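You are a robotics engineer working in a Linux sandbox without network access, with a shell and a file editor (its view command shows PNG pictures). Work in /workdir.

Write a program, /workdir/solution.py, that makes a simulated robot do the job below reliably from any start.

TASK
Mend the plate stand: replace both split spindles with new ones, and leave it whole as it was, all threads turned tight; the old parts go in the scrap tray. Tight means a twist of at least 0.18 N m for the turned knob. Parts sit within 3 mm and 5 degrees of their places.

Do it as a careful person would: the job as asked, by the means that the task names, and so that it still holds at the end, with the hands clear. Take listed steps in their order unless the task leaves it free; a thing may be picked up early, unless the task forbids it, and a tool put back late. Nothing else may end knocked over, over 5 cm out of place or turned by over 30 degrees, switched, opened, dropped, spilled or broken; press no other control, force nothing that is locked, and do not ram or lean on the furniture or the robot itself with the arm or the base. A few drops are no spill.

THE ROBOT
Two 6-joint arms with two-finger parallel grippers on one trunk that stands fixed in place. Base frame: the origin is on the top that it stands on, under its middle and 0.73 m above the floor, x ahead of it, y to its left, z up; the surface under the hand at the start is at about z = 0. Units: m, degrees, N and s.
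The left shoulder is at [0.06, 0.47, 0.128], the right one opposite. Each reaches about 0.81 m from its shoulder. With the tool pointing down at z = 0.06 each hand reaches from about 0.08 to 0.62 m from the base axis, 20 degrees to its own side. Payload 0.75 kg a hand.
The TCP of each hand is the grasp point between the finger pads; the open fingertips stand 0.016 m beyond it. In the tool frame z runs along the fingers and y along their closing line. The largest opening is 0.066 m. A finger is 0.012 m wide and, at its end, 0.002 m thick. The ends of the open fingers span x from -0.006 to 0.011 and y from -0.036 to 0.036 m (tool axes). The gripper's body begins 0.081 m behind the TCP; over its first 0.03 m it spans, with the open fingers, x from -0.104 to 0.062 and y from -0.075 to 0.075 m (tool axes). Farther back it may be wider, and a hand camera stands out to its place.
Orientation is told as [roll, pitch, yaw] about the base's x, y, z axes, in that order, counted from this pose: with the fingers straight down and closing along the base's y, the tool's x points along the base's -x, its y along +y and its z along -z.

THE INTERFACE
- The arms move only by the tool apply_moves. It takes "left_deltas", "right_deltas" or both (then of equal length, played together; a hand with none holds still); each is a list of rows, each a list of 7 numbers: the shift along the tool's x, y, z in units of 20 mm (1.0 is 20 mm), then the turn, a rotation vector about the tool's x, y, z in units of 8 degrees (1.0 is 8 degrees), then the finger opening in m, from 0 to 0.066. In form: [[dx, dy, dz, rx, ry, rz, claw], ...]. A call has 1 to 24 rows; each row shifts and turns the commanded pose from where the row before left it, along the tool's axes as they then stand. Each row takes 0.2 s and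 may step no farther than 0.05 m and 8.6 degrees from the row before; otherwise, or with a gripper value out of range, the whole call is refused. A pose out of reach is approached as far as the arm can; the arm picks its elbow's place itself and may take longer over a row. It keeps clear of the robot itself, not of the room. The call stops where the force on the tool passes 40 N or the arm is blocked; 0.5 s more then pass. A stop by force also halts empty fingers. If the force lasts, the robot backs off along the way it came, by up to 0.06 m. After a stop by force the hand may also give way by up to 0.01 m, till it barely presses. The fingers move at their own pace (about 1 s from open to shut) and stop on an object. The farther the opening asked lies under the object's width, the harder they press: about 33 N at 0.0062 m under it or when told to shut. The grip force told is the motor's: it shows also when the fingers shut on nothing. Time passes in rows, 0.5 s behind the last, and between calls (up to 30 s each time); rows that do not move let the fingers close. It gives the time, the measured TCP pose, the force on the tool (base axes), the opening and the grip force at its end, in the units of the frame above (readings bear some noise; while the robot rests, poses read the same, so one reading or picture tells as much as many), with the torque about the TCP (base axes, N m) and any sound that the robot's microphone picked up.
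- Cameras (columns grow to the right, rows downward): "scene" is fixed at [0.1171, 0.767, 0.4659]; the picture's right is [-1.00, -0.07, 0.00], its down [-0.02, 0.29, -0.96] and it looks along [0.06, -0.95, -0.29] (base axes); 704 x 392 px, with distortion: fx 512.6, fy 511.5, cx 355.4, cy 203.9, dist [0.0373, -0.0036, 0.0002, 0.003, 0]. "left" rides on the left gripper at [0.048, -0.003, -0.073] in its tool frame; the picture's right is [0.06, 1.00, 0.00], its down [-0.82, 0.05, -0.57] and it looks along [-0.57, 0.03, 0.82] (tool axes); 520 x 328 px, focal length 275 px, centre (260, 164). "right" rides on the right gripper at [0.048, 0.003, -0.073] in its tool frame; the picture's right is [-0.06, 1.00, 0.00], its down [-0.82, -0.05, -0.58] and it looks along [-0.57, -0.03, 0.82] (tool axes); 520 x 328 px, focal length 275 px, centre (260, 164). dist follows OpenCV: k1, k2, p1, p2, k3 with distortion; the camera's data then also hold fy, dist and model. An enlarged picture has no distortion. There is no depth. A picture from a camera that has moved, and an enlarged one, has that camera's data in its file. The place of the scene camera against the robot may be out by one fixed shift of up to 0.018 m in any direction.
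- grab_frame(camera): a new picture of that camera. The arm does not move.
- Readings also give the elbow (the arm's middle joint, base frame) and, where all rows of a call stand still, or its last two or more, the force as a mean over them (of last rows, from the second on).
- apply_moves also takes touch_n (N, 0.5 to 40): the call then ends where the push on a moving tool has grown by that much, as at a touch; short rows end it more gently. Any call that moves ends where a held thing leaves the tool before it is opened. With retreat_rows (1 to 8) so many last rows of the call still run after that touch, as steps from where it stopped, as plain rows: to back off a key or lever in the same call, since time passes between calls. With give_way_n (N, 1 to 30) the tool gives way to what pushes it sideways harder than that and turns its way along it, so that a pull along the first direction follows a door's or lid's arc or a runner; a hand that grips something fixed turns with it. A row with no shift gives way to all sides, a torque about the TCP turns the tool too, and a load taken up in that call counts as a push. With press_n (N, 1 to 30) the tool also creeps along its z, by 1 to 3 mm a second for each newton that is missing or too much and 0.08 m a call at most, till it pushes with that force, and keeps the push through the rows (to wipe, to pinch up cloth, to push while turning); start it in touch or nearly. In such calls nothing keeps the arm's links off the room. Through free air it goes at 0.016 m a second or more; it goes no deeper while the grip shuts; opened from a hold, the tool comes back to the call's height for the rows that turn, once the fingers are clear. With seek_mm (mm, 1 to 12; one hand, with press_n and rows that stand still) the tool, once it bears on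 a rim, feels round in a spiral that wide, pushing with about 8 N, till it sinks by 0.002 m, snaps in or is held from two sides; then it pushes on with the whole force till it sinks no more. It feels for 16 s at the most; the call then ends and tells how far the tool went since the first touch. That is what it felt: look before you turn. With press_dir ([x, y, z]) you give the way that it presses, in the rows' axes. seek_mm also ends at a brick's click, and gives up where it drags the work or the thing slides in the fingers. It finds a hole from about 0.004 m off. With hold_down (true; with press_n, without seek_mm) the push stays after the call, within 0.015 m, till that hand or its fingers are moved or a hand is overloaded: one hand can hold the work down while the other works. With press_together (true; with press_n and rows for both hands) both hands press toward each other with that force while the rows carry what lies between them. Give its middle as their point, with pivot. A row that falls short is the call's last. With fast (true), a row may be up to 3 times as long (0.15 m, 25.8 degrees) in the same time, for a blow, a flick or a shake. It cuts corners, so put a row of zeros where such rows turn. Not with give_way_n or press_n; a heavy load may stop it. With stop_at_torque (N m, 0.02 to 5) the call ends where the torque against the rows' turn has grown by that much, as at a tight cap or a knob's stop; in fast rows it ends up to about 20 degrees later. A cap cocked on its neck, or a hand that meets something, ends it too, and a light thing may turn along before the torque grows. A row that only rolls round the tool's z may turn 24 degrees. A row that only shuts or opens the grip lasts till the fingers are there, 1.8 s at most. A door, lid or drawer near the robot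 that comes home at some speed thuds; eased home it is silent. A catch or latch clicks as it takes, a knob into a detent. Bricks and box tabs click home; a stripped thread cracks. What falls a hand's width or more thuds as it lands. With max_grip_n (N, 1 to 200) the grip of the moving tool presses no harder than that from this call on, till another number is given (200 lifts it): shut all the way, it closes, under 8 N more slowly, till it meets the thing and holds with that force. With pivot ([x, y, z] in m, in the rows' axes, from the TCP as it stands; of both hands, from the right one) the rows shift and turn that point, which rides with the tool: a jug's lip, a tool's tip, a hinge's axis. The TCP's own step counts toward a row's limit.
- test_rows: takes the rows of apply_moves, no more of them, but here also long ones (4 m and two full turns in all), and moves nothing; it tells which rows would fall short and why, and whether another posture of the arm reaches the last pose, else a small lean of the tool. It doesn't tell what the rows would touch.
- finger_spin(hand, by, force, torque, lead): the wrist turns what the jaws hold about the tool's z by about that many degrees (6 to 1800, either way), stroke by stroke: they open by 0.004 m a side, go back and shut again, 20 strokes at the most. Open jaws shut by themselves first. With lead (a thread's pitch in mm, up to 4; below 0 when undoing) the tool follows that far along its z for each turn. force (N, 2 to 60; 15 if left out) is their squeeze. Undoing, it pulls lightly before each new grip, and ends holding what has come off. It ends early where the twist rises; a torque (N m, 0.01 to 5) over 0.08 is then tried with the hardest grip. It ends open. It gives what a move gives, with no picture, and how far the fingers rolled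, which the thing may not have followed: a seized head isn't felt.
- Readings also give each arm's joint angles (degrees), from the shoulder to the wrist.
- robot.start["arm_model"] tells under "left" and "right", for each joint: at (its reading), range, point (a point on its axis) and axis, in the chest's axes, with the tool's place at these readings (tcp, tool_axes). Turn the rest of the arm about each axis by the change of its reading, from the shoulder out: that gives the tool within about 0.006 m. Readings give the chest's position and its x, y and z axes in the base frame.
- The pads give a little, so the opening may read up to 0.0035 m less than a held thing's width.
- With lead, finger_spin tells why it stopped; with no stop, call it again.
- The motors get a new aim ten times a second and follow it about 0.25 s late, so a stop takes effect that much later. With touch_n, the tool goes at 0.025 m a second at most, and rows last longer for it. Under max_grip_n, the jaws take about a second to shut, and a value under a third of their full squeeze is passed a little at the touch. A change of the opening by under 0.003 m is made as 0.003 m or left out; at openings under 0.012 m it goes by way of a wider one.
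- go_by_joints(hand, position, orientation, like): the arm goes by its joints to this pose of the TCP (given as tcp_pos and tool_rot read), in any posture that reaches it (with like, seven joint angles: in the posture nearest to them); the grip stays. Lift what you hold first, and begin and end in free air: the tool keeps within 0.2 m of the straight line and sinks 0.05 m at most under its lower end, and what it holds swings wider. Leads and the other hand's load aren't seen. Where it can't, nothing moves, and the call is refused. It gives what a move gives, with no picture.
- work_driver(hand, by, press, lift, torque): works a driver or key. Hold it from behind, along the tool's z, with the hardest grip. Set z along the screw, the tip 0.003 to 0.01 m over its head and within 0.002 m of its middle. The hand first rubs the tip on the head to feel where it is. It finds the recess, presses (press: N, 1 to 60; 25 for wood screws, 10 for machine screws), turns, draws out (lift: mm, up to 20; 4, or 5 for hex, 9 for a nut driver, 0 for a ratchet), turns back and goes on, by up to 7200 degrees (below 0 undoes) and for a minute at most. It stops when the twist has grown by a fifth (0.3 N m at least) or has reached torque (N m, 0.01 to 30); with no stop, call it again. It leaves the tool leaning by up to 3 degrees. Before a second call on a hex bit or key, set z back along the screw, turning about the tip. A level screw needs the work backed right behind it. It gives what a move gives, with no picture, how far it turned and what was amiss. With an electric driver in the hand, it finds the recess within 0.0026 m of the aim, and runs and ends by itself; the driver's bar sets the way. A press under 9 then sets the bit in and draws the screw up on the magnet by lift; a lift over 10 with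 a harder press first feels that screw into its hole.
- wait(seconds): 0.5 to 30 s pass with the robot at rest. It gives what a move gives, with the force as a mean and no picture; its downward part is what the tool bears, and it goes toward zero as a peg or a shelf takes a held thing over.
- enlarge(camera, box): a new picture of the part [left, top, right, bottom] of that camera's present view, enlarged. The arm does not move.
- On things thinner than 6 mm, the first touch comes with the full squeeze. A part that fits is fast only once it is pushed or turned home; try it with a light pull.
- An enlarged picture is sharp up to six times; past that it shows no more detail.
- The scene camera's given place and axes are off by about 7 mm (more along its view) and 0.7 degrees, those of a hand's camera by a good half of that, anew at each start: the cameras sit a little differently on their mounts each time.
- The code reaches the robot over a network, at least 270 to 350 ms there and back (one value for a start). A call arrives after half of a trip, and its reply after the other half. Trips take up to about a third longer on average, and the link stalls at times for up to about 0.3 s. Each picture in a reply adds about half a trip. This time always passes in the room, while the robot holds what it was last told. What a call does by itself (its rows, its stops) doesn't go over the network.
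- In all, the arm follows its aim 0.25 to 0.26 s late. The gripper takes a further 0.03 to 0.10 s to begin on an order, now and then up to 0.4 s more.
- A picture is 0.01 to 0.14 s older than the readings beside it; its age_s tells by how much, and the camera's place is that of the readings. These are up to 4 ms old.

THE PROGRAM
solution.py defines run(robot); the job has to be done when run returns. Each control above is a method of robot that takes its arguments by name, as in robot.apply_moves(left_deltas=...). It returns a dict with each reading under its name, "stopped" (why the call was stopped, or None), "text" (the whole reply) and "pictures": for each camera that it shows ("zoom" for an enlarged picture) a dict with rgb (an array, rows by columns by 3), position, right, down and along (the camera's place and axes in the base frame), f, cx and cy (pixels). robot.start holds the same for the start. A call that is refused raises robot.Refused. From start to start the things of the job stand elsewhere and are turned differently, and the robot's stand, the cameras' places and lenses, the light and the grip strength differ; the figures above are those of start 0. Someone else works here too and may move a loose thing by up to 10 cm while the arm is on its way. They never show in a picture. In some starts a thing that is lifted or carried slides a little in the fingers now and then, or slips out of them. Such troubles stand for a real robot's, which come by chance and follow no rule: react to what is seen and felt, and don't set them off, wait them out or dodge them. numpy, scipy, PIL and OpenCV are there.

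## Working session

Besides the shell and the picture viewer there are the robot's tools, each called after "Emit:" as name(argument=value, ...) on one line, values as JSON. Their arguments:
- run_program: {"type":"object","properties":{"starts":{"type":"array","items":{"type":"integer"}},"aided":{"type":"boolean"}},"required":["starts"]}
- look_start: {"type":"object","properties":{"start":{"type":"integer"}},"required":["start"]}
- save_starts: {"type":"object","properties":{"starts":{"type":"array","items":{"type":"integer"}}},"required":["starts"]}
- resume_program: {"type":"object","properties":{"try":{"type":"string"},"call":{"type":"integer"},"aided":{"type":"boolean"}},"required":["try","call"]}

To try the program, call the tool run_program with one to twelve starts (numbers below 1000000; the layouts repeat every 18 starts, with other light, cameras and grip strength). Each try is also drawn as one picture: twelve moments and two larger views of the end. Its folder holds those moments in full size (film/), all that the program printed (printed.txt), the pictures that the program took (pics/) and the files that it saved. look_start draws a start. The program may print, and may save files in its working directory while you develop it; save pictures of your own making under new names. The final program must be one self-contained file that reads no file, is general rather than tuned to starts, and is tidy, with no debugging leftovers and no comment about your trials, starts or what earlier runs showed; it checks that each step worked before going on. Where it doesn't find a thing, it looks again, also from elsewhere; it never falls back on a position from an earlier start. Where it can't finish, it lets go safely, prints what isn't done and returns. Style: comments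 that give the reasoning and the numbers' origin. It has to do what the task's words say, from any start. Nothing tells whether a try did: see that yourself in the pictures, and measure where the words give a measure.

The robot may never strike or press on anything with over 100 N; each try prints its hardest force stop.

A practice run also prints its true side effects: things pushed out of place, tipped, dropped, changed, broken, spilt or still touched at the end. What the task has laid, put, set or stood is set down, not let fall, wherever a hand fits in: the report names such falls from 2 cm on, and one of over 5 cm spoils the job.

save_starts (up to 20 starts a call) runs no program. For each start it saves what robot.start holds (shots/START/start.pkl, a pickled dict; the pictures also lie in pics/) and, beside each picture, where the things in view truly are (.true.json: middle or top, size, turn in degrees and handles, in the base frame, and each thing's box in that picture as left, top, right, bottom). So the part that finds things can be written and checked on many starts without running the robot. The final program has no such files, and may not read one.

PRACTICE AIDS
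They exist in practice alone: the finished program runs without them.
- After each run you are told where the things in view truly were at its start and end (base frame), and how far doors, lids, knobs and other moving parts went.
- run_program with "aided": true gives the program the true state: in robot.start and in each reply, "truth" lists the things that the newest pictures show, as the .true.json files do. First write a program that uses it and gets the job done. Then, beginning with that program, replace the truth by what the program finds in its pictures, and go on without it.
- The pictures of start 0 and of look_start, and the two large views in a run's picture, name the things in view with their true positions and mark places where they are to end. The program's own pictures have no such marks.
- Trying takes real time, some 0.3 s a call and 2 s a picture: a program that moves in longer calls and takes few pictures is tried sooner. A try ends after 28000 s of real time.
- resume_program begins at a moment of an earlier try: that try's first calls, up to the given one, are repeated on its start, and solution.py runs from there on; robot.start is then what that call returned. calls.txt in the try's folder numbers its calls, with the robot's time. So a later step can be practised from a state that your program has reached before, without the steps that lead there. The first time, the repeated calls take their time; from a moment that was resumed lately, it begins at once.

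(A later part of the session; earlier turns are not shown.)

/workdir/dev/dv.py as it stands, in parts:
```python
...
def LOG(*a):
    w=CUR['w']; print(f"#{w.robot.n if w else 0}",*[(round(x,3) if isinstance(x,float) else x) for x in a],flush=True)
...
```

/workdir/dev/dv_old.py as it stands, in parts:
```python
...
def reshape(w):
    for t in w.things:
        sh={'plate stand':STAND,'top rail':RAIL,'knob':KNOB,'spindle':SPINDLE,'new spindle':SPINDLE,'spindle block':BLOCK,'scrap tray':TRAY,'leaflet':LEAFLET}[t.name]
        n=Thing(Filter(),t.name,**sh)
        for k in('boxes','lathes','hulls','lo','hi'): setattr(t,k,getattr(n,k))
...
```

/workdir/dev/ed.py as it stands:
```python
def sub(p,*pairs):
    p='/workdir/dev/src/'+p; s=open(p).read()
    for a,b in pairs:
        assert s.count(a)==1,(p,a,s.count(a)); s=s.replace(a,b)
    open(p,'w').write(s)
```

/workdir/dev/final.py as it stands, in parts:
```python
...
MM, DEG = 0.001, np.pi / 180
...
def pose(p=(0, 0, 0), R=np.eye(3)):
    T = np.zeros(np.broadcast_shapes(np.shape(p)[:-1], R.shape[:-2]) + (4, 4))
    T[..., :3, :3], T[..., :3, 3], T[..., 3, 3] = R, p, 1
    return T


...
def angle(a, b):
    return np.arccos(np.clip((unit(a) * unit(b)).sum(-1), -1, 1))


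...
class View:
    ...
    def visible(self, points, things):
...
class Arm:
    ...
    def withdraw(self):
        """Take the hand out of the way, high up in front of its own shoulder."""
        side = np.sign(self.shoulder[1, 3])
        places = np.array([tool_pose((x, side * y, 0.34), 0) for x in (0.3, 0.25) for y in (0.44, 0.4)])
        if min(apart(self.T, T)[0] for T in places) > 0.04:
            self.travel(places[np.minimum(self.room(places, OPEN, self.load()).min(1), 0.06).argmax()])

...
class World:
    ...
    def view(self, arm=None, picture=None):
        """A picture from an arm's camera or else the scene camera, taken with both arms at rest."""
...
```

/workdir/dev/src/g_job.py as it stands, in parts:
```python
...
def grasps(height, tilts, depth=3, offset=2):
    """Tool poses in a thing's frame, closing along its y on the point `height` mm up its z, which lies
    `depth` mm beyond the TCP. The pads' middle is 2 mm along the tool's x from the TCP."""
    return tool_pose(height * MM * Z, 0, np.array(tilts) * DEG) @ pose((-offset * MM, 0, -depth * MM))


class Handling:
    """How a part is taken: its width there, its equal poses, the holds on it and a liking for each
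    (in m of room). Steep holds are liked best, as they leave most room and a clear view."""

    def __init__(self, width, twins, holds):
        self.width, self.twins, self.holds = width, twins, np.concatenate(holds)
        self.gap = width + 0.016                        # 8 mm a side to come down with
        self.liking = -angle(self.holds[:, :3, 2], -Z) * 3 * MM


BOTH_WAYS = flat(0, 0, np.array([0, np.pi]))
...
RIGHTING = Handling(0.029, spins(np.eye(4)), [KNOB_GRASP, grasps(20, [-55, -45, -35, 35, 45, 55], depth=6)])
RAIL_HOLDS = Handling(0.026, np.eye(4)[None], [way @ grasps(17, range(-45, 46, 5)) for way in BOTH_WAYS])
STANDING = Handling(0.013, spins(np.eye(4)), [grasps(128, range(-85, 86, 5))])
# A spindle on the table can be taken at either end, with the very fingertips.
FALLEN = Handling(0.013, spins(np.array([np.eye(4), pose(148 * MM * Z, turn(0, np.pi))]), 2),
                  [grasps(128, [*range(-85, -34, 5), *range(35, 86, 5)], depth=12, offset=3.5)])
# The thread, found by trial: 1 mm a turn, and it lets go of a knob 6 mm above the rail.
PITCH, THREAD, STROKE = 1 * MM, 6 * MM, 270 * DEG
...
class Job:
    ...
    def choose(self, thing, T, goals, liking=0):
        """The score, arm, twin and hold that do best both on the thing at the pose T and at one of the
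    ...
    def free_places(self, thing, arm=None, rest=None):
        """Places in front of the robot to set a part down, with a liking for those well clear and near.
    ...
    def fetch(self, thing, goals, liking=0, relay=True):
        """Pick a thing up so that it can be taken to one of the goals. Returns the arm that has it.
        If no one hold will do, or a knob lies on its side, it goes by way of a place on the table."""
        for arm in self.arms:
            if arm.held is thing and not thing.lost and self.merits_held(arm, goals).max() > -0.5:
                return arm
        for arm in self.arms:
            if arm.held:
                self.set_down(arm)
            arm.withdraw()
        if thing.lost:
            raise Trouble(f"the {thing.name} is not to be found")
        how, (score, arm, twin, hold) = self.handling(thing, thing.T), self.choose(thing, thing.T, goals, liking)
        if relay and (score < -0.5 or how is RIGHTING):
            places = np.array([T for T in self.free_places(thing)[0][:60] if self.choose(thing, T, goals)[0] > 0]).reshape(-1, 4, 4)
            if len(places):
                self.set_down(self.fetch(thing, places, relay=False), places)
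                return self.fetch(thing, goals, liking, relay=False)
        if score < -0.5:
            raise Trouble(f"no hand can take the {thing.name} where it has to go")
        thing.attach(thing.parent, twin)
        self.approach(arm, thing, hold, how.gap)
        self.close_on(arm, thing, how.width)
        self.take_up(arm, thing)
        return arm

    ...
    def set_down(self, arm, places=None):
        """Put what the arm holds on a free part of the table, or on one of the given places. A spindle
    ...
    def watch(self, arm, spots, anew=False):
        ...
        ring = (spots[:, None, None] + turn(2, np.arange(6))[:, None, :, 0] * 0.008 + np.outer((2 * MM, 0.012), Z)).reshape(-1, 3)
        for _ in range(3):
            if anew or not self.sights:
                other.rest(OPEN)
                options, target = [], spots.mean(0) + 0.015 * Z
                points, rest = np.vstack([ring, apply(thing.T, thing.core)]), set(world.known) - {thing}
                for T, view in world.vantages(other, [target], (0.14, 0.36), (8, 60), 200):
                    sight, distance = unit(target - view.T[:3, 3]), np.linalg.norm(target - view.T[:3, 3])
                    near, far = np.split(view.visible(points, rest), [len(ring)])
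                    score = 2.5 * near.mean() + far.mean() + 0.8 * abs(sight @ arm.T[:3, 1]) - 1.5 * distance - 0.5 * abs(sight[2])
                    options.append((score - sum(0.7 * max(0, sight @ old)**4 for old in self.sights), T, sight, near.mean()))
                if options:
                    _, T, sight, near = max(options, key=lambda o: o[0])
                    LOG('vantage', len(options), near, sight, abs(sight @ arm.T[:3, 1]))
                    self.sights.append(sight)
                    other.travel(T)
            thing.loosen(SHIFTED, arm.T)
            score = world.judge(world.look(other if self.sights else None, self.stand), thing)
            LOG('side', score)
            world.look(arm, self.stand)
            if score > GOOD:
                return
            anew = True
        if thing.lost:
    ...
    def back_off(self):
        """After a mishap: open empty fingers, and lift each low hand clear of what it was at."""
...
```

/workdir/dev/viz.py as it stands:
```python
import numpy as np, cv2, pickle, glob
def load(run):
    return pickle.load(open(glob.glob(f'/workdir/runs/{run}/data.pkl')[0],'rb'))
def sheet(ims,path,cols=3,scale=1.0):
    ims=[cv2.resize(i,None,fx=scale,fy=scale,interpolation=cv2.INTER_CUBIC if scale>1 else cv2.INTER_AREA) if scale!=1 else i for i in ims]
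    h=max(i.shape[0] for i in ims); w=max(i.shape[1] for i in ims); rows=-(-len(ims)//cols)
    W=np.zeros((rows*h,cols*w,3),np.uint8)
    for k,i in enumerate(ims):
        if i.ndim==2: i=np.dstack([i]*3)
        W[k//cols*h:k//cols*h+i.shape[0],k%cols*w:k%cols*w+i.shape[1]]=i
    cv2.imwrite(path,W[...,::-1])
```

```bash
cd /workdir/dev/src; sed -n 331,640p g_job.py; cd ..; cat live.py plain.py build.py
```

```text
            feet = sum(np.linalg.norm(((poses - stand) @ [foot * MM, 0, 0, 1]), axis=1) for foot in POST_X)
            cost = feet + 3 * np.maximum(0, 0.03 - self.elbow_room(self.stand, poses)) + 2 * np.maximum(0, 2.2 * DEG - slack)
            LOG('slide', x[cost.argmin()], y[cost.argmin()], yaw[cost.argmin()] / DEG, cost.min(), feet[cost.argmin()])
            self.slide_stand(poses[cost.argmin()])
        raise Trouble("a knob stays out of reach")

    def slide_back(self):
        """Undo the sliding, if it took the stand more than half way to counting as out of place."""
        for _ in range(3):
            distance, turned = apart(self.slid, np.eye(4))
            goal = self.stand.T @ inv(self.slid)
            LOG('slid', distance, turned / DEG)
            if distance < 0.03 and turned < 18 * DEG or self.elbow_room(self.stand, goal[None])[0] < 0.004:
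                return
            self.slide_stand(goal)

    # ---- the knobs

    def stroke_start(self, arm, knob, way):
        """The tool's pose in the knob's frame from which a whole stroke can be made in that sense."""
        holds = inv(knob.T) @ spins(pose(knob.p), 72) @ KNOB_GRASP
        q = arm.solve(knob.T @ holds)
        if np.isnan(q).all():
            raise Trouble(f"the {arm.name} hand cannot reach the knob")
        return holds[np.nanargmin(abs(q[:, 5] + way * STROKE / 2))]

    def knob_height(self, knob):
        return (inv(self.stand.T) @ knob.T)[2, 3] - KNOB_Z * MM

    def grip_knob(self, end, way):
        """Close a hand on a knob that sits on its stud. Returns the arm."""
        self.bring_in_reach()
        knob, arm = self.world.knobs[end], self.arms[self.knob_slack(self.stand.T, end).argmax()]
        self.world.other(arm).withdraw()
        self.approach(arm, knob, self.stroke_start(arm, knob, way), TURNING.gap)
        self.close_on(arm, knob, TURNING.width)
        return arm

    def regrip(self, arm, end, way, turned):
        """Let go, turn back and close on the knob again. The stand wanders with each stroke, so look.
        Returns the knob's height above the rail as seen."""
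        knob = self.world.knobs[end]
        height = np.clip(self.knob_height(knob) - PITCH * turned / (2 * np.pi), 0, THREAD)
        knob.put(self.stand, raised(seat_at(POST_X[end], KNOB_Z), height), spread((0.3, 0.3, 0.7), 0.5))
        self.stand.loosen(spread(2.5, 1) * ON_TABLE, knob.T)
        arm.rest(OPEN)                                      # wide, so as not to catch a knob that has wandered
        arm.roll(-way * STROKE / 2 - arm.q_true[5])
        self.world.look(arm, knob)
        goal = knob.T @ self.stroke_start(arm, knob, way)
        LOG('regrip', self.knob_height(knob) * 1000, (arm.T[:3, 3] - goal[:3, 3]) * 1000, arm.torque[2])
        arm.settle(pose(goal[:3, 3], goal[:3, :3] @ turn(2, arm.q_true[5] - arm.solve(goal)[5])), 1.2 * MM, tries=3)
        self.close_on(arm, knob, TURNING.width)
        return self.knob_height(knob)

    def unscrew(self, end):
        """Eight strokes free a knob. It is lifted two strokes later, once it has been seen to rise."""
        knob = self.world.knobs[end]
        if knob.parent is self.stand:
            arm = self.grip_knob(end, -1)
            for stroke in range(18):
                arm.roll(-STROKE)
                if self.regrip(arm, end, -1, -STROKE) > THREAD - PITCH and stroke >= 8:
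                    break
            else:
                raise Trouble("a knob does not come up its thread")
            arm.roll(-STROKE)
            self.stand.loosen(spread(2.5, 1) * ON_TABLE, knob.T)
            self.take_up(arm, knob)
            self.world.look(arm, self.stand)
        self.put_aside(knob)

    def put_aside(self, thing):
        """See to it that a part lies on the table, where it is in nobody's way."""
        if thing.lost and not thing.parent:
            raise Trouble(f"the {thing.name} is not to be found")
        if thing.parent or self.elbow_room(thing, thing.T[None])[0] < -0.02:
            holder = next((arm for arm in self.arms if arm.held is thing), None)
            self.set_down(holder or self.fetch(thing, self.free_places(thing)[0], relay=False))

    def screw_on(self, end):
        knob, seat = self.world.knobs[end], seat_at(POST_X[end], KNOB_Z)
        if knob.parent is self.stand:
            arm = self.grip_knob(end, 1)
        else:
            if not knob.parent:
                self.bring_in_reach()
            arm = self.fetch(knob, spins(self.stand.T @ seat))
            seats = spins(seat, 72)
            q = np.nan_to_num(arm.solve(self.stand.T @ seats @ inv(knob.local)), nan=9)
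            self.fit_on(arm, seats[abs(q[:, 5] + STROKE / 2).argmin()], (STUD_Z - KNOB_Z) * MM, np.zeros((1, 3)), THREAD)
            arm.held, knob.lost = None, None
            knob.put(self.stand, raised(seat, THREAD), SEATED)
        self.run_down(arm, end)
        twist = self.tighten(arm, end)
        arm.rest(TURNING.gap)
        arm.line(raised(arm.T, 0.05))
        self.stand.loosen(spread(2.5, 1) * ON_TABLE, knob.T)
        self.world.look(arm, knob)
        if twist < TIGHT + 0.02:
            raise Trouble("a knob is not tight")

    def run_down(self, arm, end):
        """Turn a knob until the twist rises and it is seen on the rail. A seated knob is seen up to
        1.2 mm too high. The stop comes late and the pads may then ride off the knob, so the last strokes
        are slower. If it binds higher up it may be cocked, and is turned back."""
        for _ in range(20):
            arm.line(raised(arm.T, -2 * MM), touching=True)
            start, height = arm.q[5], self.knob_height(self.world.knobs[end])
            free = arm.roll(STROKE, (23 if height > 2 * MM else 11.5) * DEG, stop_at_torque=0.12)
            if not free and height > 3.5 * MM:
                arm.roll(start - arm.q[5])
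            if self.regrip(arm, end, 1, arm.q[5] - start) < 1.8 * MM and not free:
                return
        raise Trouble("a knob does not run down its thread")

    def tighten(self, arm, end):
        """Turn on in small steps, and return the twist reached. The wrist's own friction shows in the
        reading, so it is first measured with open fingers. One reading scatters by 0.04 N m, so it goes by
        the mean of three. The fingers slip at about 0.33 N m, which the thread bears."""
        def twists(count):
            for _ in range(count):
                arm.roll(4 * DEG)
                LOG('twist', arm.torque[2])
                yield arm.torque[2]

        arm.rest(TURNING.gap)
        idle = np.mean(list(twists(6))[1:])
        self.close_on(arm, self.world.knobs[end], TURNING.width)
        arm.line(raised(arm.T, -2 * MM), touching=True)
        readings = []
        for twist in twists(25):
            readings.append(twist - idle)
            if np.sum(readings[-3:]) / 3 > TIGHT + 0.09:
                break
        LOG('tight', idle, np.array(readings))
        return np.convolve(readings, np.ones(3) / 3).max()

    # ---- the rail and the spindles

    def replace_rail(self):
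        rail, seat = self.world.rail, seat_at(0, RAIL_Z)
        if rail.parent is not self.stand:
            arm = self.fetch(rail, (self.stand.T @ seat)[None])
            self.fit_on(arm, seat, (STUD_Z - RAIL_Z) * MM, np.outer(POST_X, X) * MM)
            self.release(arm, self.stand, seat, SEATED)

    def find_split(self):
        """The split spindles are dark and cracked where the others show sound wood."""
        world = self.world
        for attempt in range(5):
            dark = (world.tally[:, 0] + 1) / (world.tally.sum(1) + 2)
            order = np.argsort(dark)
            if dark[order[1]] < 0.3 and dark[order[2]] > 0.55:
                self.holes = sorted(order[2:])
                for hole in self.holes:
                    world.row[hole].paint = DARK
                return
            world.overlook(self.arms[attempt % 2], np.vstack([apply(t.T, t.core) + 0.008 * self.stand.T[:3, :3] @ -Y
                                                              for t in world.row]), 0.45)
        raise Trouble("it is not clear which spindles are split")

    def tray_cover(self):
        """How wide a strip of the tray's red floor is covered. One spindle covers 13 mm, or half of that
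        where it lies under a wall."""
        world, tray = self.world, self.world.tray
        floor = np.mgrid[-36:37, -50:51:10, 11:12].reshape(3, -1).T * MM
        arms = sorted(self.arms, key=lambda a: np.linalg.norm(a.base.p - tray.p))
        for attempt in range(4):
            view = world.overlook(arms[attempt // 3], apply(tray.T, floor[::7] * [1, 1.8, 1]), 0.45)
            points = apply(tray.T, floor)
            shown = view.visible(points, world.known)
            if shown.mean() > 0.85 and not tray.lost and view.table is not None:
                red = (view.colours(view.pixels(points[shown]) + 0.5) - view.table)[:, 0]
                LOG('cover', shown.mean(), (red < 0.35 * np.quantile(red, 0.8)).mean() * 73)
                return (red < 0.35 * np.quantile(red, 0.8)).mean() * 73 * MM
        raise Trouble("the inside of the scrap tray cannot be seen")

    def scrap(self, number):
        """Lay a spindle in the tray: its far end on the floor, on the free side, the held end a little above."""
        world, tray, spindle = self.world, self.world.tray, self.world.row[self.holes[number]]
        inside = [t for t in world.row if t.parent is tray and t is not spindle]
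        sought = spindle.lost and not spindle.parent        # it has been searched for on the table in vain
        if spindle.parent is not tray and not sought:
            sides = [-np.sign(inside[0].local[0, 3]) or 1] if inside else (-1, 1)
            options = list(itertools.product(sides, (-1, 1), (0, 9), (7, 13, 19)))
            poses = np.array([flat(side * 0.014, -way * 0.076, way * (90 + side * skew) * DEG) @ lying(11, 0, slope)
                              for side, way, skew, slope in options])
            liking = np.array([-0.1 * skew - 0.03 * (slope - 7)**2 for _, _, skew, slope in options]) * MM
            arm = self.fetch(spindle, spins(tray.T @ poses, 12), np.repeat(liking, 12))
            goal = inv(tray.T) @ self.best_goal(arm, spins(tray.T @ poses), np.repeat(liking, 48))
            self.carry(arm, tray.T @ goal, 0.05, tray)
            arm.line(tray.T @ goal @ inv(spindle.local), step=0.008)
            self.release(arm, tray, goal, SEATED)
            self.laid.add(spindle)
            tray.loosen(NUDGED)
        # One spindle may hide the other. So it also counts if it was let go in the tray and lies nowhere around.
        spindle.placed = False
        if self.tray_cover() < (4 + 14 * number) * MM and not (sought and spindle in self.laid):
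            spindle.attach(None)
            spindle.lost = world.around(spindle, 0.25)
            raise Trouble("an old spindle is not in the scrap tray")
        spindle.attach(tray)
        spindle.lost = None

    def pairing(self, spares, seats):
        """The score of putting these spindles into these seats in turn; the first narrows the way for the second."""
        saved, scores = self.world.filter.save(), []
        for spindle, seat in zip(spares, seats):
            scores.append(self.choose(spindle, spindle.T, spins(self.stand.T @ seat))[0])
            spindle.put(self.stand, seat, SEATED)
        self.world.filter.restore(saved)
        return min(scores) + 0.1 * sum(scores)

    def insert(self, number):
        world = self.world
        spares = [t for t in world.spares if t.parent is not self.stand]
        if len(spares) < 2 - number:
            return
        seats = [seat_at(HOLE_X[hole], SEAT_Z) for hole in self.holes]
        seats = [seat for seat in seats if all(apart(t.T, self.stand.T @ seat)[0] > 0.01 for t in world.spares if t not in spares)]
        begun = [t for t in spares if t.parent is not world.block]
        for arm in self.arms:
            if not arm.held:
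                arm.withdraw()
        spares, seats = max(itertools.product(itertools.permutations(begun or spares), itertools.permutations(seats)),
                            key=lambda option: self.pairing(*option))
        arm = self.fetch(spares[0], spins(self.stand.T @ seats[0]))
        seat = inv(self.stand.T) @ self.best_goal(arm, spins(self.stand.T @ seats[0]))
        self.fit_on(arm, seat, (BASE_Z - SEAT_Z) * MM, np.zeros((1, 3)))
        self.release(arm, self.stand, seat, SEATED)

    # ---- the whole

    def steps(self):
        """The job in its order: what each step is called, the step, and its arguments."""
        def both(name, step):
            return [(name.format(which), step, number) for number, which in enumerate(("first", "second"))]

        return [("find the stand, the new spindles and the scrap tray", self.world.check_found),
                *both("unscrew the {} knob", self.unscrew),
                ("lift the top rail off", self.put_aside, self.world.rail),
                ("tell the split spindles from the sound ones", self.find_split),
                *both("lay the {} split spindle in the scrap tray", self.scrap),
                *both("put the {} new spindle in", self.insert),
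                ("put the top rail back", self.replace_rail),
                *both("screw the {} knob on tight", self.screw_on),
                ("slide the stand back, if it was moved", self.slide_back)]

    def back_off(self):
        """After a mishap: open empty fingers, and lift each low hand clear of what it was at."""
        for arm in self.arms:
            with contextlib.suppress(Trouble):
                if not arm.held:
                    arm.rest(max(arm.grip, min(arm.gap + 0.016, OPEN)))
                if arm.T[2, 3] < 0.26 and arm.room(raised(arm.T, 0.05), arm.gap, ignore=self.world.things).min() > -0.01:
                    arm.line(raised(arm.T, 0.05), step=0.008, touching=True)

    def persist(self, step, *args):
        """Each step can be begun again from whatever state it was left in."""
        for tries_left in range(5, -1, -1):
            try:
                self.world.seek()
                return step(*args)
            except Trouble as trouble:
                LOG('TROUBLE', step.__name__, trouble)
                self.back_off()
                if not tries_left:
                    raise

    def leave(self):
        """End with empty hands, out of the way. What can't be set down is let go as low as the hand gets."""
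        for arm in self.arms:
            for _ in range(3):
                with contextlib.suppress(Trouble):
                    if arm.held:
                        self.set_down(arm)
                    arm.withdraw()
                    break
                self.back_off()
            if arm.held:
                with contextlib.suppress(Trouble):
                    arm.line(raised(arm.T, -arm.held.marks()[:, 2].min()), step=0.005, touching=True, touch_n=8)
                    self.release(arm, None, arm.held.T, SEATED)


def run(robot):
    job = Job(World(robot))
    todo = job.steps()
    try:
        job.world.first_look()
        while todo:
            LOG('STEP', todo[0][0])
            job.persist(*todo[0][1:])
            todo.pop(0)
    except Exception as trouble:        # whatever it was, the hands are still to let go safely
        print(f"Stopped: {trouble}. Not done: " + "; ".join(step[0] for step in todo) + ".")
    job.leave()
from dv import *
_examine=World.examine
def examine(w,v):
    n=w.robot.n; t0=time.process_time()
    dump(f'v{n:04d}.gz',w,view=v,truth=w.robot.truth)
    _examine(w,v)
    cv2.imwrite(f'o{n:04d}.jpg',overlay(w,v,str(n))[...,::-1])
World.examine=examine
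def report(w):
    out=[]
    for t in w.loose:
        name=NAMES[t.name][0]; c=[x for x in w.robot.alltruth.get(name,[])]
        if not t.placed: out.append(f'{t.name}: none'); continue
        if not c: out.append(f'{t.name}: no truth'); continue
        p=apply(t.T,(t.lo+t.hi)/2) if t is not w.leaflet else apply(t.T@inv(t.rests[0]),(0,.097,0))
        x=min(c,key=lambda x:np.linalg.norm(p[:2]-x['centre'][:2]))
        sym=1 if t in(w.stand,w.leaflet) else 2; dy=((sym*(heading(t.T[:3,0])/DEG-x['yaw'])+180)%360-180)/sym
        out.append(f"{t.name[-6:]}{'?' if t.lost else ''} {np.linalg.norm(p[:2]-x['centre'][:2])*1000:.0f}/{dy:.0f}")
    return ' | '.join(out)
def start(robot):
    w=World(Spy(robot)); CUR['w']=w; return w

_persist=Job.persist
def persist(j,step,*a):
    k=[(s[1],s[2:]) for s in j.steps()].index((step,a)); dump(f'step{k}.gz',j.world,job=j); t=j.world.robot.t
    try: _persist(j,step,*a)
    except Exception as e:
        traceback.print_exc(limit=-4); dump('fail.gz',j.world,job=j); say('FAILED',k,step.__name__,repr(e)); raise
    LOG('DID',k,step.__name__,round(j.world.robot.t-t),report(j.world) if j.world.robot.truth else '')
Job.persist=persist
_back=Job.back_off
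def back_off(j):
    import sys
    e=sys.exc_info()[1]; CUR.setdefault('troubles',[]).append(f'#{j.world.robot.n} {e}'); traceback.print_exc(limit=-3); _back(j)
Job.back_off=back_off
def finish(w): say(w.robot.n,'calls',round(w.robot.t),'s; cpu',round(time.process_time()),CUR.get('troubles',''))
def full(robot):
    quiet(); spy=Spy(robot); init=World.__init__
    def grab(w,r): CUR['w']=w; init(w,r)
    World.__init__=grab
    core.run(spy); finish(CUR['w'])
def cont(robot,run,first,last=99,hook=None):
    quiet(); w,more=resume(robot,run,f'step{first}'); j=more['job']
    if hook: hook(j)
    try:
        for s in j.steps()[first:last]: LOG('STEP',s[0]); j.persist(*s[1:])
    except Exception as e: pass
    j.leave(); finish(w)
def inject(plan):
    """practice only: plan = {step number: fraction of the carrying path at which the fingers open}"""
    play=Arm.play; travel=Arm.travel; pers=Job.persist
    def persist(j,step,*a):
        CUR['k']=[(s[1],s[2:]) for s in j.steps()].index((step,a)); pers(j,step,*a)
    def trav(arm,T,*a,**k):
        if arm.held and CUR.get('k') in plan:
            f=plan.pop(CUR['k']); path=arm.legs(arm.route(arm.solve(T),.025),.03)
            arm.play(path[:max(1,int(f*len(path)))]); LOG('INJECT drop',arm.held.name,arm.held.middle*1000)
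            arm.robot.apply_moves(**{arm.name+'_deltas':[[0]*6+[arm.gap+.012]]*3})
            arm.send([[0]*7]*3)
            LOG('still held?',arm.gap)
        travel(arm,T,*a,**k)
    Job.persist=persist; Arm.travel=trav
def number(): return int(os.getcwd().split('start')[-1])
import os; os.environ['OPENBLAS_NUM_THREADS']='1'
import sys; print('numpy' in sys.modules); sys.path.insert(0,'/workdir/dev')
import live
def run(robot): live.full(robot)
import glob,sys,re
def core(): return open('/workdir/dev/src/_head.txt').read()+''.join(open(f).read() for f in sorted(glob.glob('/workdir/dev/src/*.py')))
def final():
    return ''.join(l for l in core().splitlines(True) if not re.match(r'\s*LOG\(',l))
if __name__=='__main__':
    open('/workdir/dev/core.py','w').write(core())
    open('/workdir/dev/final.py','w').write(final())
    compile(final(),'final','exec')
    assert 'LOG' not in final()
    if 'ship' in sys.argv: open('/workdir/solution.py','w').write(final())
```

```bash
cd /workdir; nproc; free -g | head -2; df -h . | tail -1; ls runs | tail -22; tail -n 2 runs/043*/printed.txt runs/048*/printed.txt | cut -c1-250; cat dev/t14.py dev/t56.py dev/dv.py
```

```text
2
               total        used        free      shared  buff/cache   available
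Mem:               3           0           2           0           0           3
/dev/vda        252G   14G   69G  17% /
043_start304
043_start305
043_start306
043_start307
043_start308
043_start309
043_start310
043_start311
043_start312
043_start313
043_start314
045_start303
046_start420
046_start421
046_start422
046_start423
046_start424
046_start425
047_start501
047_start502
048_start501
048_start503
==> runs/043_start303/printed.txt <==
782 calls 1379 s; cpu 175 ['#491 the top rail does not go all the way down']

==> runs/043_start304/printed.txt <==
653 calls 1324 s; cpu 152 

==> runs/043_start305/printed.txt <==
938 calls 1905 s; cpu 246 ['#220 the top rail slipped out of the left hand', '#283 an old spindle is not in the scrap tray', '#362 an old spindle is not in the scrap tray', '#816 the knob is not where it was']

==> runs/043_start306/printed.txt <==
675 calls 1388 s; cpu 158 ['#622 the knob is not where it was']

==> runs/043_start307/printed.txt <==
713 calls 1393 s; cpu 158 

==> runs/043_start308/printed.txt <==
660 calls 1323 s; cpu 197 

==> runs/043_start309/printed.txt <==
695 calls 1419 s; cpu 188 

==> runs/043_start310/printed.txt <==
689 calls 1371 s; cpu 184 

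==> runs/043_start311/printed.txt <==
FAILED 6 scrap Trouble('an old spindle is not in the scrap tray')
601 calls 1714 s; cpu 387 ['#236 an old spindle is not in the scrap tray', '#308 an old spindle is not in the scrap tray', '#378 an old spindle is not in the scrap tray', '#448 an old spindle is not in the scrap tray', '#522 an old spindle is not in 

==> runs/043_start312/printed.txt <==
FAILED 1 unscrew Trouble('the knob is not where it was')
336 calls 1138 s; cpu 416 ['#43 the knob is not where it was', '#79 the knob is not where it was', '#103 the knob is not where it was', '#179 the knob is not where it was', '#254 the knob is not where it was', '#333 the knob is not where it was']

==> runs/043_start313/printed.txt <==
FAILED 6 scrap Trouble('an old spindle is not in the scrap tray')
629 calls 1742 s; cpu 350 ['#252 an old spindle is not in the scrap tray', '#332 an old spindle is not in the scrap tray', '#409 an old spindle is not in the scrap tray', '#480 an old spindle is not in the scrap tray', '#554 an old spindle is not in 

==> runs/043_start314/printed.txt <==
633 calls 1357 s; cpu 189 

==> runs/048_start501/printed.txt <==
True
676 calls 1307 s; cpu 158 

==> runs/048_start503/printed.txt <==
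True
729 calls 1542 s; cpu 190 ['#418 the plate stand is not where it was', '#588 the knob is not where it was']
from sim import *
import sys,resource
builtins.LOG=lambda *a:print('  ',np.array(a[1:])*[1000,1000,1,1000,1000]) if a[0] in('slide',) else print('\n   ',*a) if a[0] in('TROUBLE',) else print('v%.1f/%.1f'%(a[2],a[4]),end=' ') if a[0]=='vantage' else None
for s in map(int,sys.argv[1:]):
    w=simworld(s); j=Job(w); t0=time.time(); print('layout',s); w.floor=0
    for t in w.loose: t.lost=None
    ap=j.approach
    def approach(arm,thing,g,gap):
        T=thing.T@g; print(f' {thing.name[:5]} {arm.name[0]} {angle(T[:3,2],-Z)/DEG:.0f} m{j.merit(arm,T[None],gap,[thing])[0]*1000:.0f}',end=';'); ap(arm,thing,g,gap)
    j.approach=approach; j.tray_cover=lambda:1
    w.overviews=9; j.holes=[0,2]
    for _,f,*a in j.steps():
        if f.__name__ in('check_found','find_split') or f.__name__=='insert' and not w.block.placed: continue
        try: j.persist(f,*a)
        except Trouble as e: print('\n   GAVE UP',f.__name__,e); break
    print('\n   calls',w.robot.n,'cpu %.0f'%(time.time()-t0),'rss',resource.getrusage(0).ru_maxrss//1000)
from dv import *
builtins.LOG=lambda *a:None
for s,k in((421,4),(423,6),(424,10),(422,1)):
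    w,n,m=load(f'/workdir/runs/046_start{s}/fail.gz'); j=m['job']; t=w.things[k]
    print(s,t.name,t.middle*1000,t.lost,t.T[:3,2],t.T[:3,0])
    if k==1:
        H=np.array([pose((x*MM,0,0))@way@grasps(17,range(-45,46,5)) for x in(0,) for way in BOTH_WAYS]).reshape(-1,4,4)
        for a in w.arms: 
            r=a.room(t.T@H,.042,ignore=[t]); print(a.name,r.T*1000)
        continue
    for name,hs,rolls,gap in(('now',[20,128],[0],.029),('gap',[20,128],[0],.023),('along',[20,35,55,74,93,113,128],[0],.023),('roll',[20,35,55,74,93,113,128],[-25,-12,0,12,25],.023)):
        H=np.array([flat(0,0,(r+b)*DEG)@grasps(h,[*range(-90,-34,5),*range(35,91,5)],depth=12,offset=3.5) for h in hs for r in rolls for b in(0,180)]).reshape(-1,4,4)
        out=[]
        for a in w.arms:
            r=a.room(t.T@H,gap,ignore=[t]); me=j.merit(a,t.T@H,gap,[t])
            out.append(f"{a.name} reach {(a.slack(a.solve(t.T@H))>0).sum()} fingers {(r[:,0]>.0015).sum()} body {(r[:,1]>.004).sum()} ok {(me>-1).sum()}")
        print('  ',name,len(H),out)
"""dev-only helpers"""
import builtins
import numpy as np
np.set_printoptions(precision=2,suppress=True,linewidth=200)
CUR={'w':None}
def LOG(*a):
    w=CUR['w']; print(f"#{w.robot.n if w else 0}",*[(round(x,3) if isinstance(x,float) else x) for x in a],flush=True)
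builtins.LOG=LOG
def quiet():
    import sys
    sys.stdout=sys.stderr=open('log.txt','w',buffering=1)
def say(*a):
    import sys
    print(*a); print(*a,file=sys.__stdout__,flush=True)
from core import *
import core
import pickle,time,glob,json,os,re,gzip,traceback
from viz import sheet
def draw(v,u,sc=2,col=(0,255,0),im=None):
    if im is None:
        im=cv2.resize(v.rgb,None,fx=sc,fy=sc,interpolation=cv2.INTER_CUBIC)
    for x in u: cv2.circle(im,tuple(np.round(((x+.5)*sc-.5)*4).astype(int).tolist()),3,col,-1,cv2.LINE_AA,2)
    return im
def tr(truth,name): return [t for t in truth if t['name']==name and 'centre' in t]
def TT(t): return flat(*t['centre'][:2],t['yaw']*DEG)
def from_truth(w,truth):
    for name,th in(('plate stand',w.stand),('spindle block',w.block),('scrap tray',w.tray),('plate stand leaflet',w.leaflet)):
        if tr(truth,name) and not th.placed:
            t=tr(truth,name)[0]; th.put(None,TT(t)@(pose((0,-.097,0))@th.rests[0] if th is w.leaflet else np.eye(4)),spread(1,.5)*ON_TABLE); th.placed=True; th.lost=None
class Spy:
    """logs the calls, counts them"""
    def __init__(s,robot,n=0): s.r=robot; s.n=n; s.start=robot.start; s.Refused=robot.Refused; s.loud=False; s.truth=robot.start.get('truth'); s.hist=[]; s.alltruth={}; s.note(); s.t=0
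    def note(s):
        for n in {t['name'] for t in s.truth or []}: s.alltruth[n]=tr(s.truth,n)
    def __getattr__(s,name):
        if name.startswith('__'): raise AttributeError(name)
        f=getattr(s.r,name)
        def g(**k):
            r=f(**k); s.n+=1; s.t=r.get('time_s',s.t)
            if r.get('truth'):
                s.truth=r['truth']; s.note()
                with open('truth.jsonl','a') as o: o.write(json.dumps([s.n,[(t['name'],t['centre'],t['yaw'],t['tilt']) for t in s.truth if 'centre' in t]])+'\n')
            extra=[l for l in r['text'].split('\n') if l and not any(l.startswith(x) for x in('stops so far','time_s','left_','right_','chest','left joints','right joints'))]
            if name not in('grab_frame','enlarge'):
                h=k.get('hand') or('left' if 'left_deltas' in k else 'right')
                if s.loud or r.get('stopped') or extra:
                    o={a:b for a,b in k.items() if 'deltas' not in a and a!='hand'}
                    print(f"   #{s.n} {r.get('time_s')} {h} {o or ''}",r.get(h+'_tcp_pos'),'F',r.get(h+'_ft_force'),r.get(h+'_ft_torque'),'gap',r.get(h+'_finger_gap'),r.get(h+'_grip_force'),extra or r.get('stopped') or '',flush=True)
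            return r
        return g
def dump(path,w,**more):
    r=w.robot; w.robot=None
    for a in w.arms: a.robot=None
    with gzip.open(path,'wb',1) as f: pickle.dump((w,r.n,more),f)
    w.robot=r
    for a in w.arms: a.robot=r
def load(path):
    with gzip.open(path,'rb') as f: return pickle.load(f)
def rundir(run): return glob.glob(f'/workdir/runs/{run}')[0]
def resume(robot,run,name):
    w,n,more=load(f'{rundir(run)}/{name}.gz'); w.robot=Spy(robot,n); CUR['w']=w
    for a in w.arms: a.robot=w.robot
    return w,more
def show(w,name):
    for t in tr(w.robot.truth,name): print('   truth',name,t['centre'],t['yaw'],t['tilt'],t['foot_top_z'])
NAMES={'plate stand':['plate stand'],'top rail':['top rail'],'knob':['turned knob'],'old spindle':['spindle','split spindle'],'new spindle':['spindle'],'spindle block':['spindle block'],'scrap tray':['scrap tray'],'leaflet':['plate stand leaflet']}
def off_truth(w,t):
    c=[x for n in NAMES[t.name] for x in tr(w.robot.truth or [],n)]
    if not c: return None,None
    x=min(c,key=lambda x:np.linalg.norm(t.middle-x['centre'])); return np.array(x['centre'])-t.middle,x
def overlay(w,v,tag,sc=None):
    th=w.known; sc=sc or(1.5 if v.size[0]<600 else 1.15)
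    im=draw(v,v.edges(th,th)[1] if th else [],sc=sc); cv2.putText(im,tag,(5,20),0,.7,(255,255,0),2); return im

def upgrade(w,v=None):
    """bring an old dump up to the present classes"""
    for t in w.things:
        if t.name=='spindle': t.name='old spindle'
        shape={'plate stand':STAND,'top rail':RAIL,'knob':KNOB,'old spindle':SPINDLE,'new spindle':SPINDLE,'spindle block':BLOCK,'scrap tray':TRAY,'leaflet':LEAFLET}[t.name]
        f=Thing(Filter(),t.name,**shape)
        if 'known' in t.__dict__: t.placed=t.__dict__.pop('known'); t.lost=None
        for k,x in f.__dict__.items():
            if k not in t.__dict__ or k in('rests','core','edged','boxes','hulls','lo','hi'): setattr(t,k,x)
    if not hasattr(w,'tally'):
        w.tally=np.zeros((4,2)); w.tables={}
        w.row[0].paint=w.row[2].paint=DARK
    if v is not None and not hasattr(v,'table'):
        v.table=v.table_colour(w.known,None)
    return w
Thing.fallen=False
_load=load
def load(path):
    w,n,m=_load(path)
    for t in w.things: t.thin=np.median(t.hi-t.lo)<.015
    return w,n,m
```

```bash
cd /workdir/dev; cat > /tmp/e1.py <<'EOF'
from ed import sub
sub('g_job.py',
('''    (in m of room). Steep holds are liked best, as they leave most room and a clear view."""

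    def __init__(self, width, twins, holds):
        self.width, self.twins, self.holds = width, twins, np.concatenate(holds)
        self.gap = width + 0.016                        # 8 mm a side to come down with
        self.liking = -angle(self.holds[:, :3, 2], -Z) * 3 * MM
''','''    (in m of room). Steep holds are liked best, as they leave most room and a clear view. The `makeshift`
    ones are for a part that has come to lie where no other hold gets at it."""

    def __init__(self, width, twins, holds, makeshift=()):
        self.width, self.twins, self.holds = width, twins, np.concatenate([*holds, *makeshift])
        self.gap = width + 0.016                        # 8 mm a side to come down with
        self.liking = -angle(self.holds[:, :3, 2], -Z) * 3 * MM
        self.liking[sum(map(len, holds)):] -= 0.025
'''),
('''RAIL_HOLDS = Handling(0.026, np.eye(4)[None], [way @ grasps(17, range(-45, 46, 5)) for way in BOTH_WAYS])
''','''RAIL_HOLDS = Handling(0.026, np.eye(4)[None], [way @ grasps(17, range(-45, 46, 5)) for way in BOTH_WAYS],
                      [pose(x * X) @ way @ grasps(17, range(-45, 46, 15)) for x in (-0.04, 0.04) for way in BOTH_WAYS])
'''),
('''                  [grasps(128, [*range(-85, -34, 5), *range(35, 86, 5)], depth=12, offset=3.5)])
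''','''                  [grasps(128, [*range(-85, -34, 5), *range(35, 86, 5)], 12, 3.5)],
                  [grasps(z, [*range(-135, -44, 15), *range(45, 136, 15)], 12, 3.5) for z in (74, 100, 128)])
'''),
('''            places = np.array([T for T in self.free_places(thing)[0][:60] if self.choose(thing, T, goals)[0] > 0]).reshape(-1, 4, 4)
            if len(places):
''','''            places = np.array([T for T in self.free_places(thing)[0][:60] if self.choose(thing, T, goals)[0] > 0])
            if len(places):
'''),
('''        if relay and (score < -0.5 or how is RIGHTING):''','''        if relay and (score < -0.01 or how is RIGHTING):'''),
('''        If no one hold will do, or a knob lies on its side, it goes by way of a place on the table."""''',
 '''        If no one good hold will do, or a knob lies on its side, it goes by way of a place on the table."""'''),
('''                    near, far = np.split(view.visible(points, rest), [len(ring)])
                    score = 2.5 * near.mean() + far.mean() + 0.8 * abs(sight @ arm.T[:3, 1]) - 1.5 * distance - 0.5 * abs(sight[2])
                    options.append((score - sum(0.7 * max(0, sight @ old)**4 for old in self.sights), T, sight, near.mean()))
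                if options:
                    _, T, sight, near = max(options, key=lambda o: o[0])
                    LOG('vantage', len(options), near, sight, abs(sight @ arm.T[:3, 1]))
''','''                    near, far = np.split(view.visible(points, rest), [len(ring)])
                    score = 2.5 * near.mean() + far.mean() + 0.8 * abs(sight @ arm.T[:3, 1])
                    score -= 1.5 * distance + 0.5 * abs(sight[2])
                    options.append((score - sum(0.7 * max(0, sight @ old)**4 for old in self.sights), T, sight))
                if options:
                    _, T, sight = max(options, key=lambda o: o[0])
                    LOG('vantage', len(options), _, sight, abs(sight @ arm.T[:3, 1]))
'''),
('''            for _ in range(3):
                with contextlib.suppress(Trouble):
                    if arm.held:
                        self.set_down(arm)
                    arm.withdraw()
                    break
                self.back_off()
            if arm.held:
                with contextlib.suppress(Trouble):
''','''            for _ in range(3):
                with contextlib.suppress(Exception):
                    if arm.held:
                        self.set_down(arm)
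                    arm.withdraw()
                    break
                self.back_off()
            if arm.held:
                with contextlib.suppress(Exception):
'''),
('''        for arm in self.arms:
            with contextlib.suppress(Trouble):
                if not arm.held:''','''        for arm in self.arms:
            with contextlib.suppress(Exception):
                if not arm.held:'''),
)
EOF
PYTHONPATH=. python3 /tmp/e1.py; python3 build.py; awk 'length>120{print FILENAME": "FNR": "length}' final.py | wc -l;  awk 'length>120{print FNR": "$0}' final.py; cat sim.py
```

```text
17
327:         self.core = np.vstack([a + (b - a) * rng.uniform(0.1, 0.9, (int(np.sort(b - a)[1:].prod()**0.3 * 125), 3)) for a, b in self.edged]
328:                               + [[(*o, z) for z in np.arange(p[0, 1] + 0.008, p[-1, 1] - 0.006, 0.012)] for o, p in self.lathes])
769:             gaps = (spots**2).sum(1) - 2 * u[fair, :n] @ spots.T + (u[fair, :n]**2 - (spacing * scale[fair, :n])**2 / 2).sum(2)[..., None]
794: FINGER_BALLS = np.array([(1, 2, 13, 3.5), (6, 2, 13, 3.5), (-2, 4, 3, 5.5), (7, 4, 3, 5.5), (-5, 7, -9, 7.5), (8, 7, -9, 7.5),
811:         self.mean = np.array([(0, 0, 0.28), (0, -0.14, 0.5), (0, -0.17, 0.48), (0, 0, 0.15), (0, 0, 0.2), (0, 0, 0.3)]) * DEG
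949:             self.command = self.command - self.lag.learn(self.q, way, self.command - self.q, np.linalg.norm(self.q - start))
1120:                                  + [(0, 0, 0.01, 0.045)] + [(-0.35 * z, 0, z, 0.025) for z in np.arange(0.03, 0.7, 0.03)])
1482:         spots = np.round((thing.footprint() @ np.swapaxes(poses[:, :2, :3], 1, 2) + poses[:, None, :2, 3]) / cell).astype(int)
1569:             rests = [lying(6.5, 74, slope) for slope in (0, 15, 30, 45)] if len(thing.rests) == 1 and thing.lathes else [None]
1592:         ring = (spots[:, None, None] + turn(2, np.arange(6))[:, None, :, 0] * 0.008 + np.outer((2 * MM, 0.012), Z)).reshape(-1, 3)
1676:         return np.array([np.min([arm.slack(arm.solve(tool_pose(p + h * Z, heading(p - arm.base.p)))) for h in (0, 0.06)], 0)
1690:             ends = np.minimum(self.merit(arm, start @ holds, 0.04), self.merit(arm, goal @ holds, 0.04, self.world.riders(stand)))
1691:             ends[abs(arm.solve(start @ holds) - arm.solve(goal @ holds))[:, 5] > np.pi] = -1        # the wrist would wrap
1717:             cost = feet + 3 * np.maximum(0, 0.03 - self.elbow_room(self.stand, poses)) + 2 * np.maximum(0, 2.2 * DEG - slack)
1802:             self.fit_on(arm, seats[abs(q[:, 5] + STROKE / 2).argmin()], (STUD_Z - KNOB_Z) * MM, np.zeros((1, 3)), THREAD)
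1929:         seats = [seat for seat in seats if all(apart(t.T, self.stand.T @ seat)[0] > 0.01 for t in world.spares if t not in spares)]
1964:                 if arm.T[2, 3] < 0.26 and arm.room(raised(arm.T, 0.05), arm.gap, ignore=self.world.things).min() > -0.01:
"""kinematic stand-in for the robot: checks planning and code paths only"""
from dv import *
class Sim:
    class Refused(Exception): pass
    def __init__(s,st):
        s.start=st; s.n=0; s.T={}; s.gap={}; s.w=None; s.strokes=0; s.tw=0; s.truth=None
        for h in('left','right'):
            s.T[h]=pose(st[h+'_tcp_pos'],Rotation.from_euler('xyz',st[h+'_tool_rot'],degrees=True).as_matrix()@DOWN); s.gap[h]=.066
    def apply_moves(s,**k):
        s.n+=1; stop=None; h='left' if 'left_deltas' in k else 'right'; a=s.w.arms[h=='right']
        for r in k[h+'_deltas']:
            r=np.array(r); assert np.linalg.norm(r[:3])*.02<=.05 and(np.linalg.norm(r[3:6])*8<=8.6 or(not r[:5].any() and abs(r[5])<=3)),r
            s.T[h]=s.T[h]@pose(r[:3]*.02,rot(r[3:6]*8*DEG)); s.gap[h]=r[6]
        if s.gap[h]<.005:
            p=apply(s.T[h],[0,0,.004])[None]; t=min(s.w.known,key=lambda t:t.distance(p)[0])
            s.gap[h]={'knob':.0275,'top rail':.025,'plate stand':.023}.get(t.name,.012)
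        if 'stop_at_torque' in k:
            s.strokes+=1; s.tw=0
            if s.strokes%9==0: stop='torque'
        else: s.tw=(s.tw+.03*(len(k[h+'_deltas'])==1))*(s.gap[h]<.03)
        out=dict(stopped=stop,text='')
        for h in s.T:
            out.update({h+'_tcp_pos':s.T[h][:3,3],h+'_tool_rot':Rotation.from_matrix(s.T[h][:3,:3]@DOWN).as_euler('xyz',degrees=True),h+'_finger_gap':s.gap[h],h+'_grip_force':30,h+'_ft_force':np.zeros(3),h+'_ft_torque':np.array([0,0,s.tw])})
        return out
def layout(s):
    truth=[]
    for s2 in(s,s+18):
        for c in('scene','left','right'): truth+=json.load(open(f'/workdir/shots/{s2}/pics/000_{c}.true.json'))['things']
    if os.path.exists('/workdir/dev/layouts.json'): truth+=json.load(open('/workdir/dev/layouts.json')).get(str(s),[])
    return truth
def simworld(s):
    Lag.__call__=lambda self,q,way:0*q; Lag.learn=lambda *a:0; World.look=lambda *a,**k:{}; World.judge=lambda *a:1
    r=Sim(pickle.load(open(f'/workdir/shots/{s}/start.pkl','rb'))); w=World(r); r.w=w; CUR['w']=w; from_truth(w,layout(s)); return w
```

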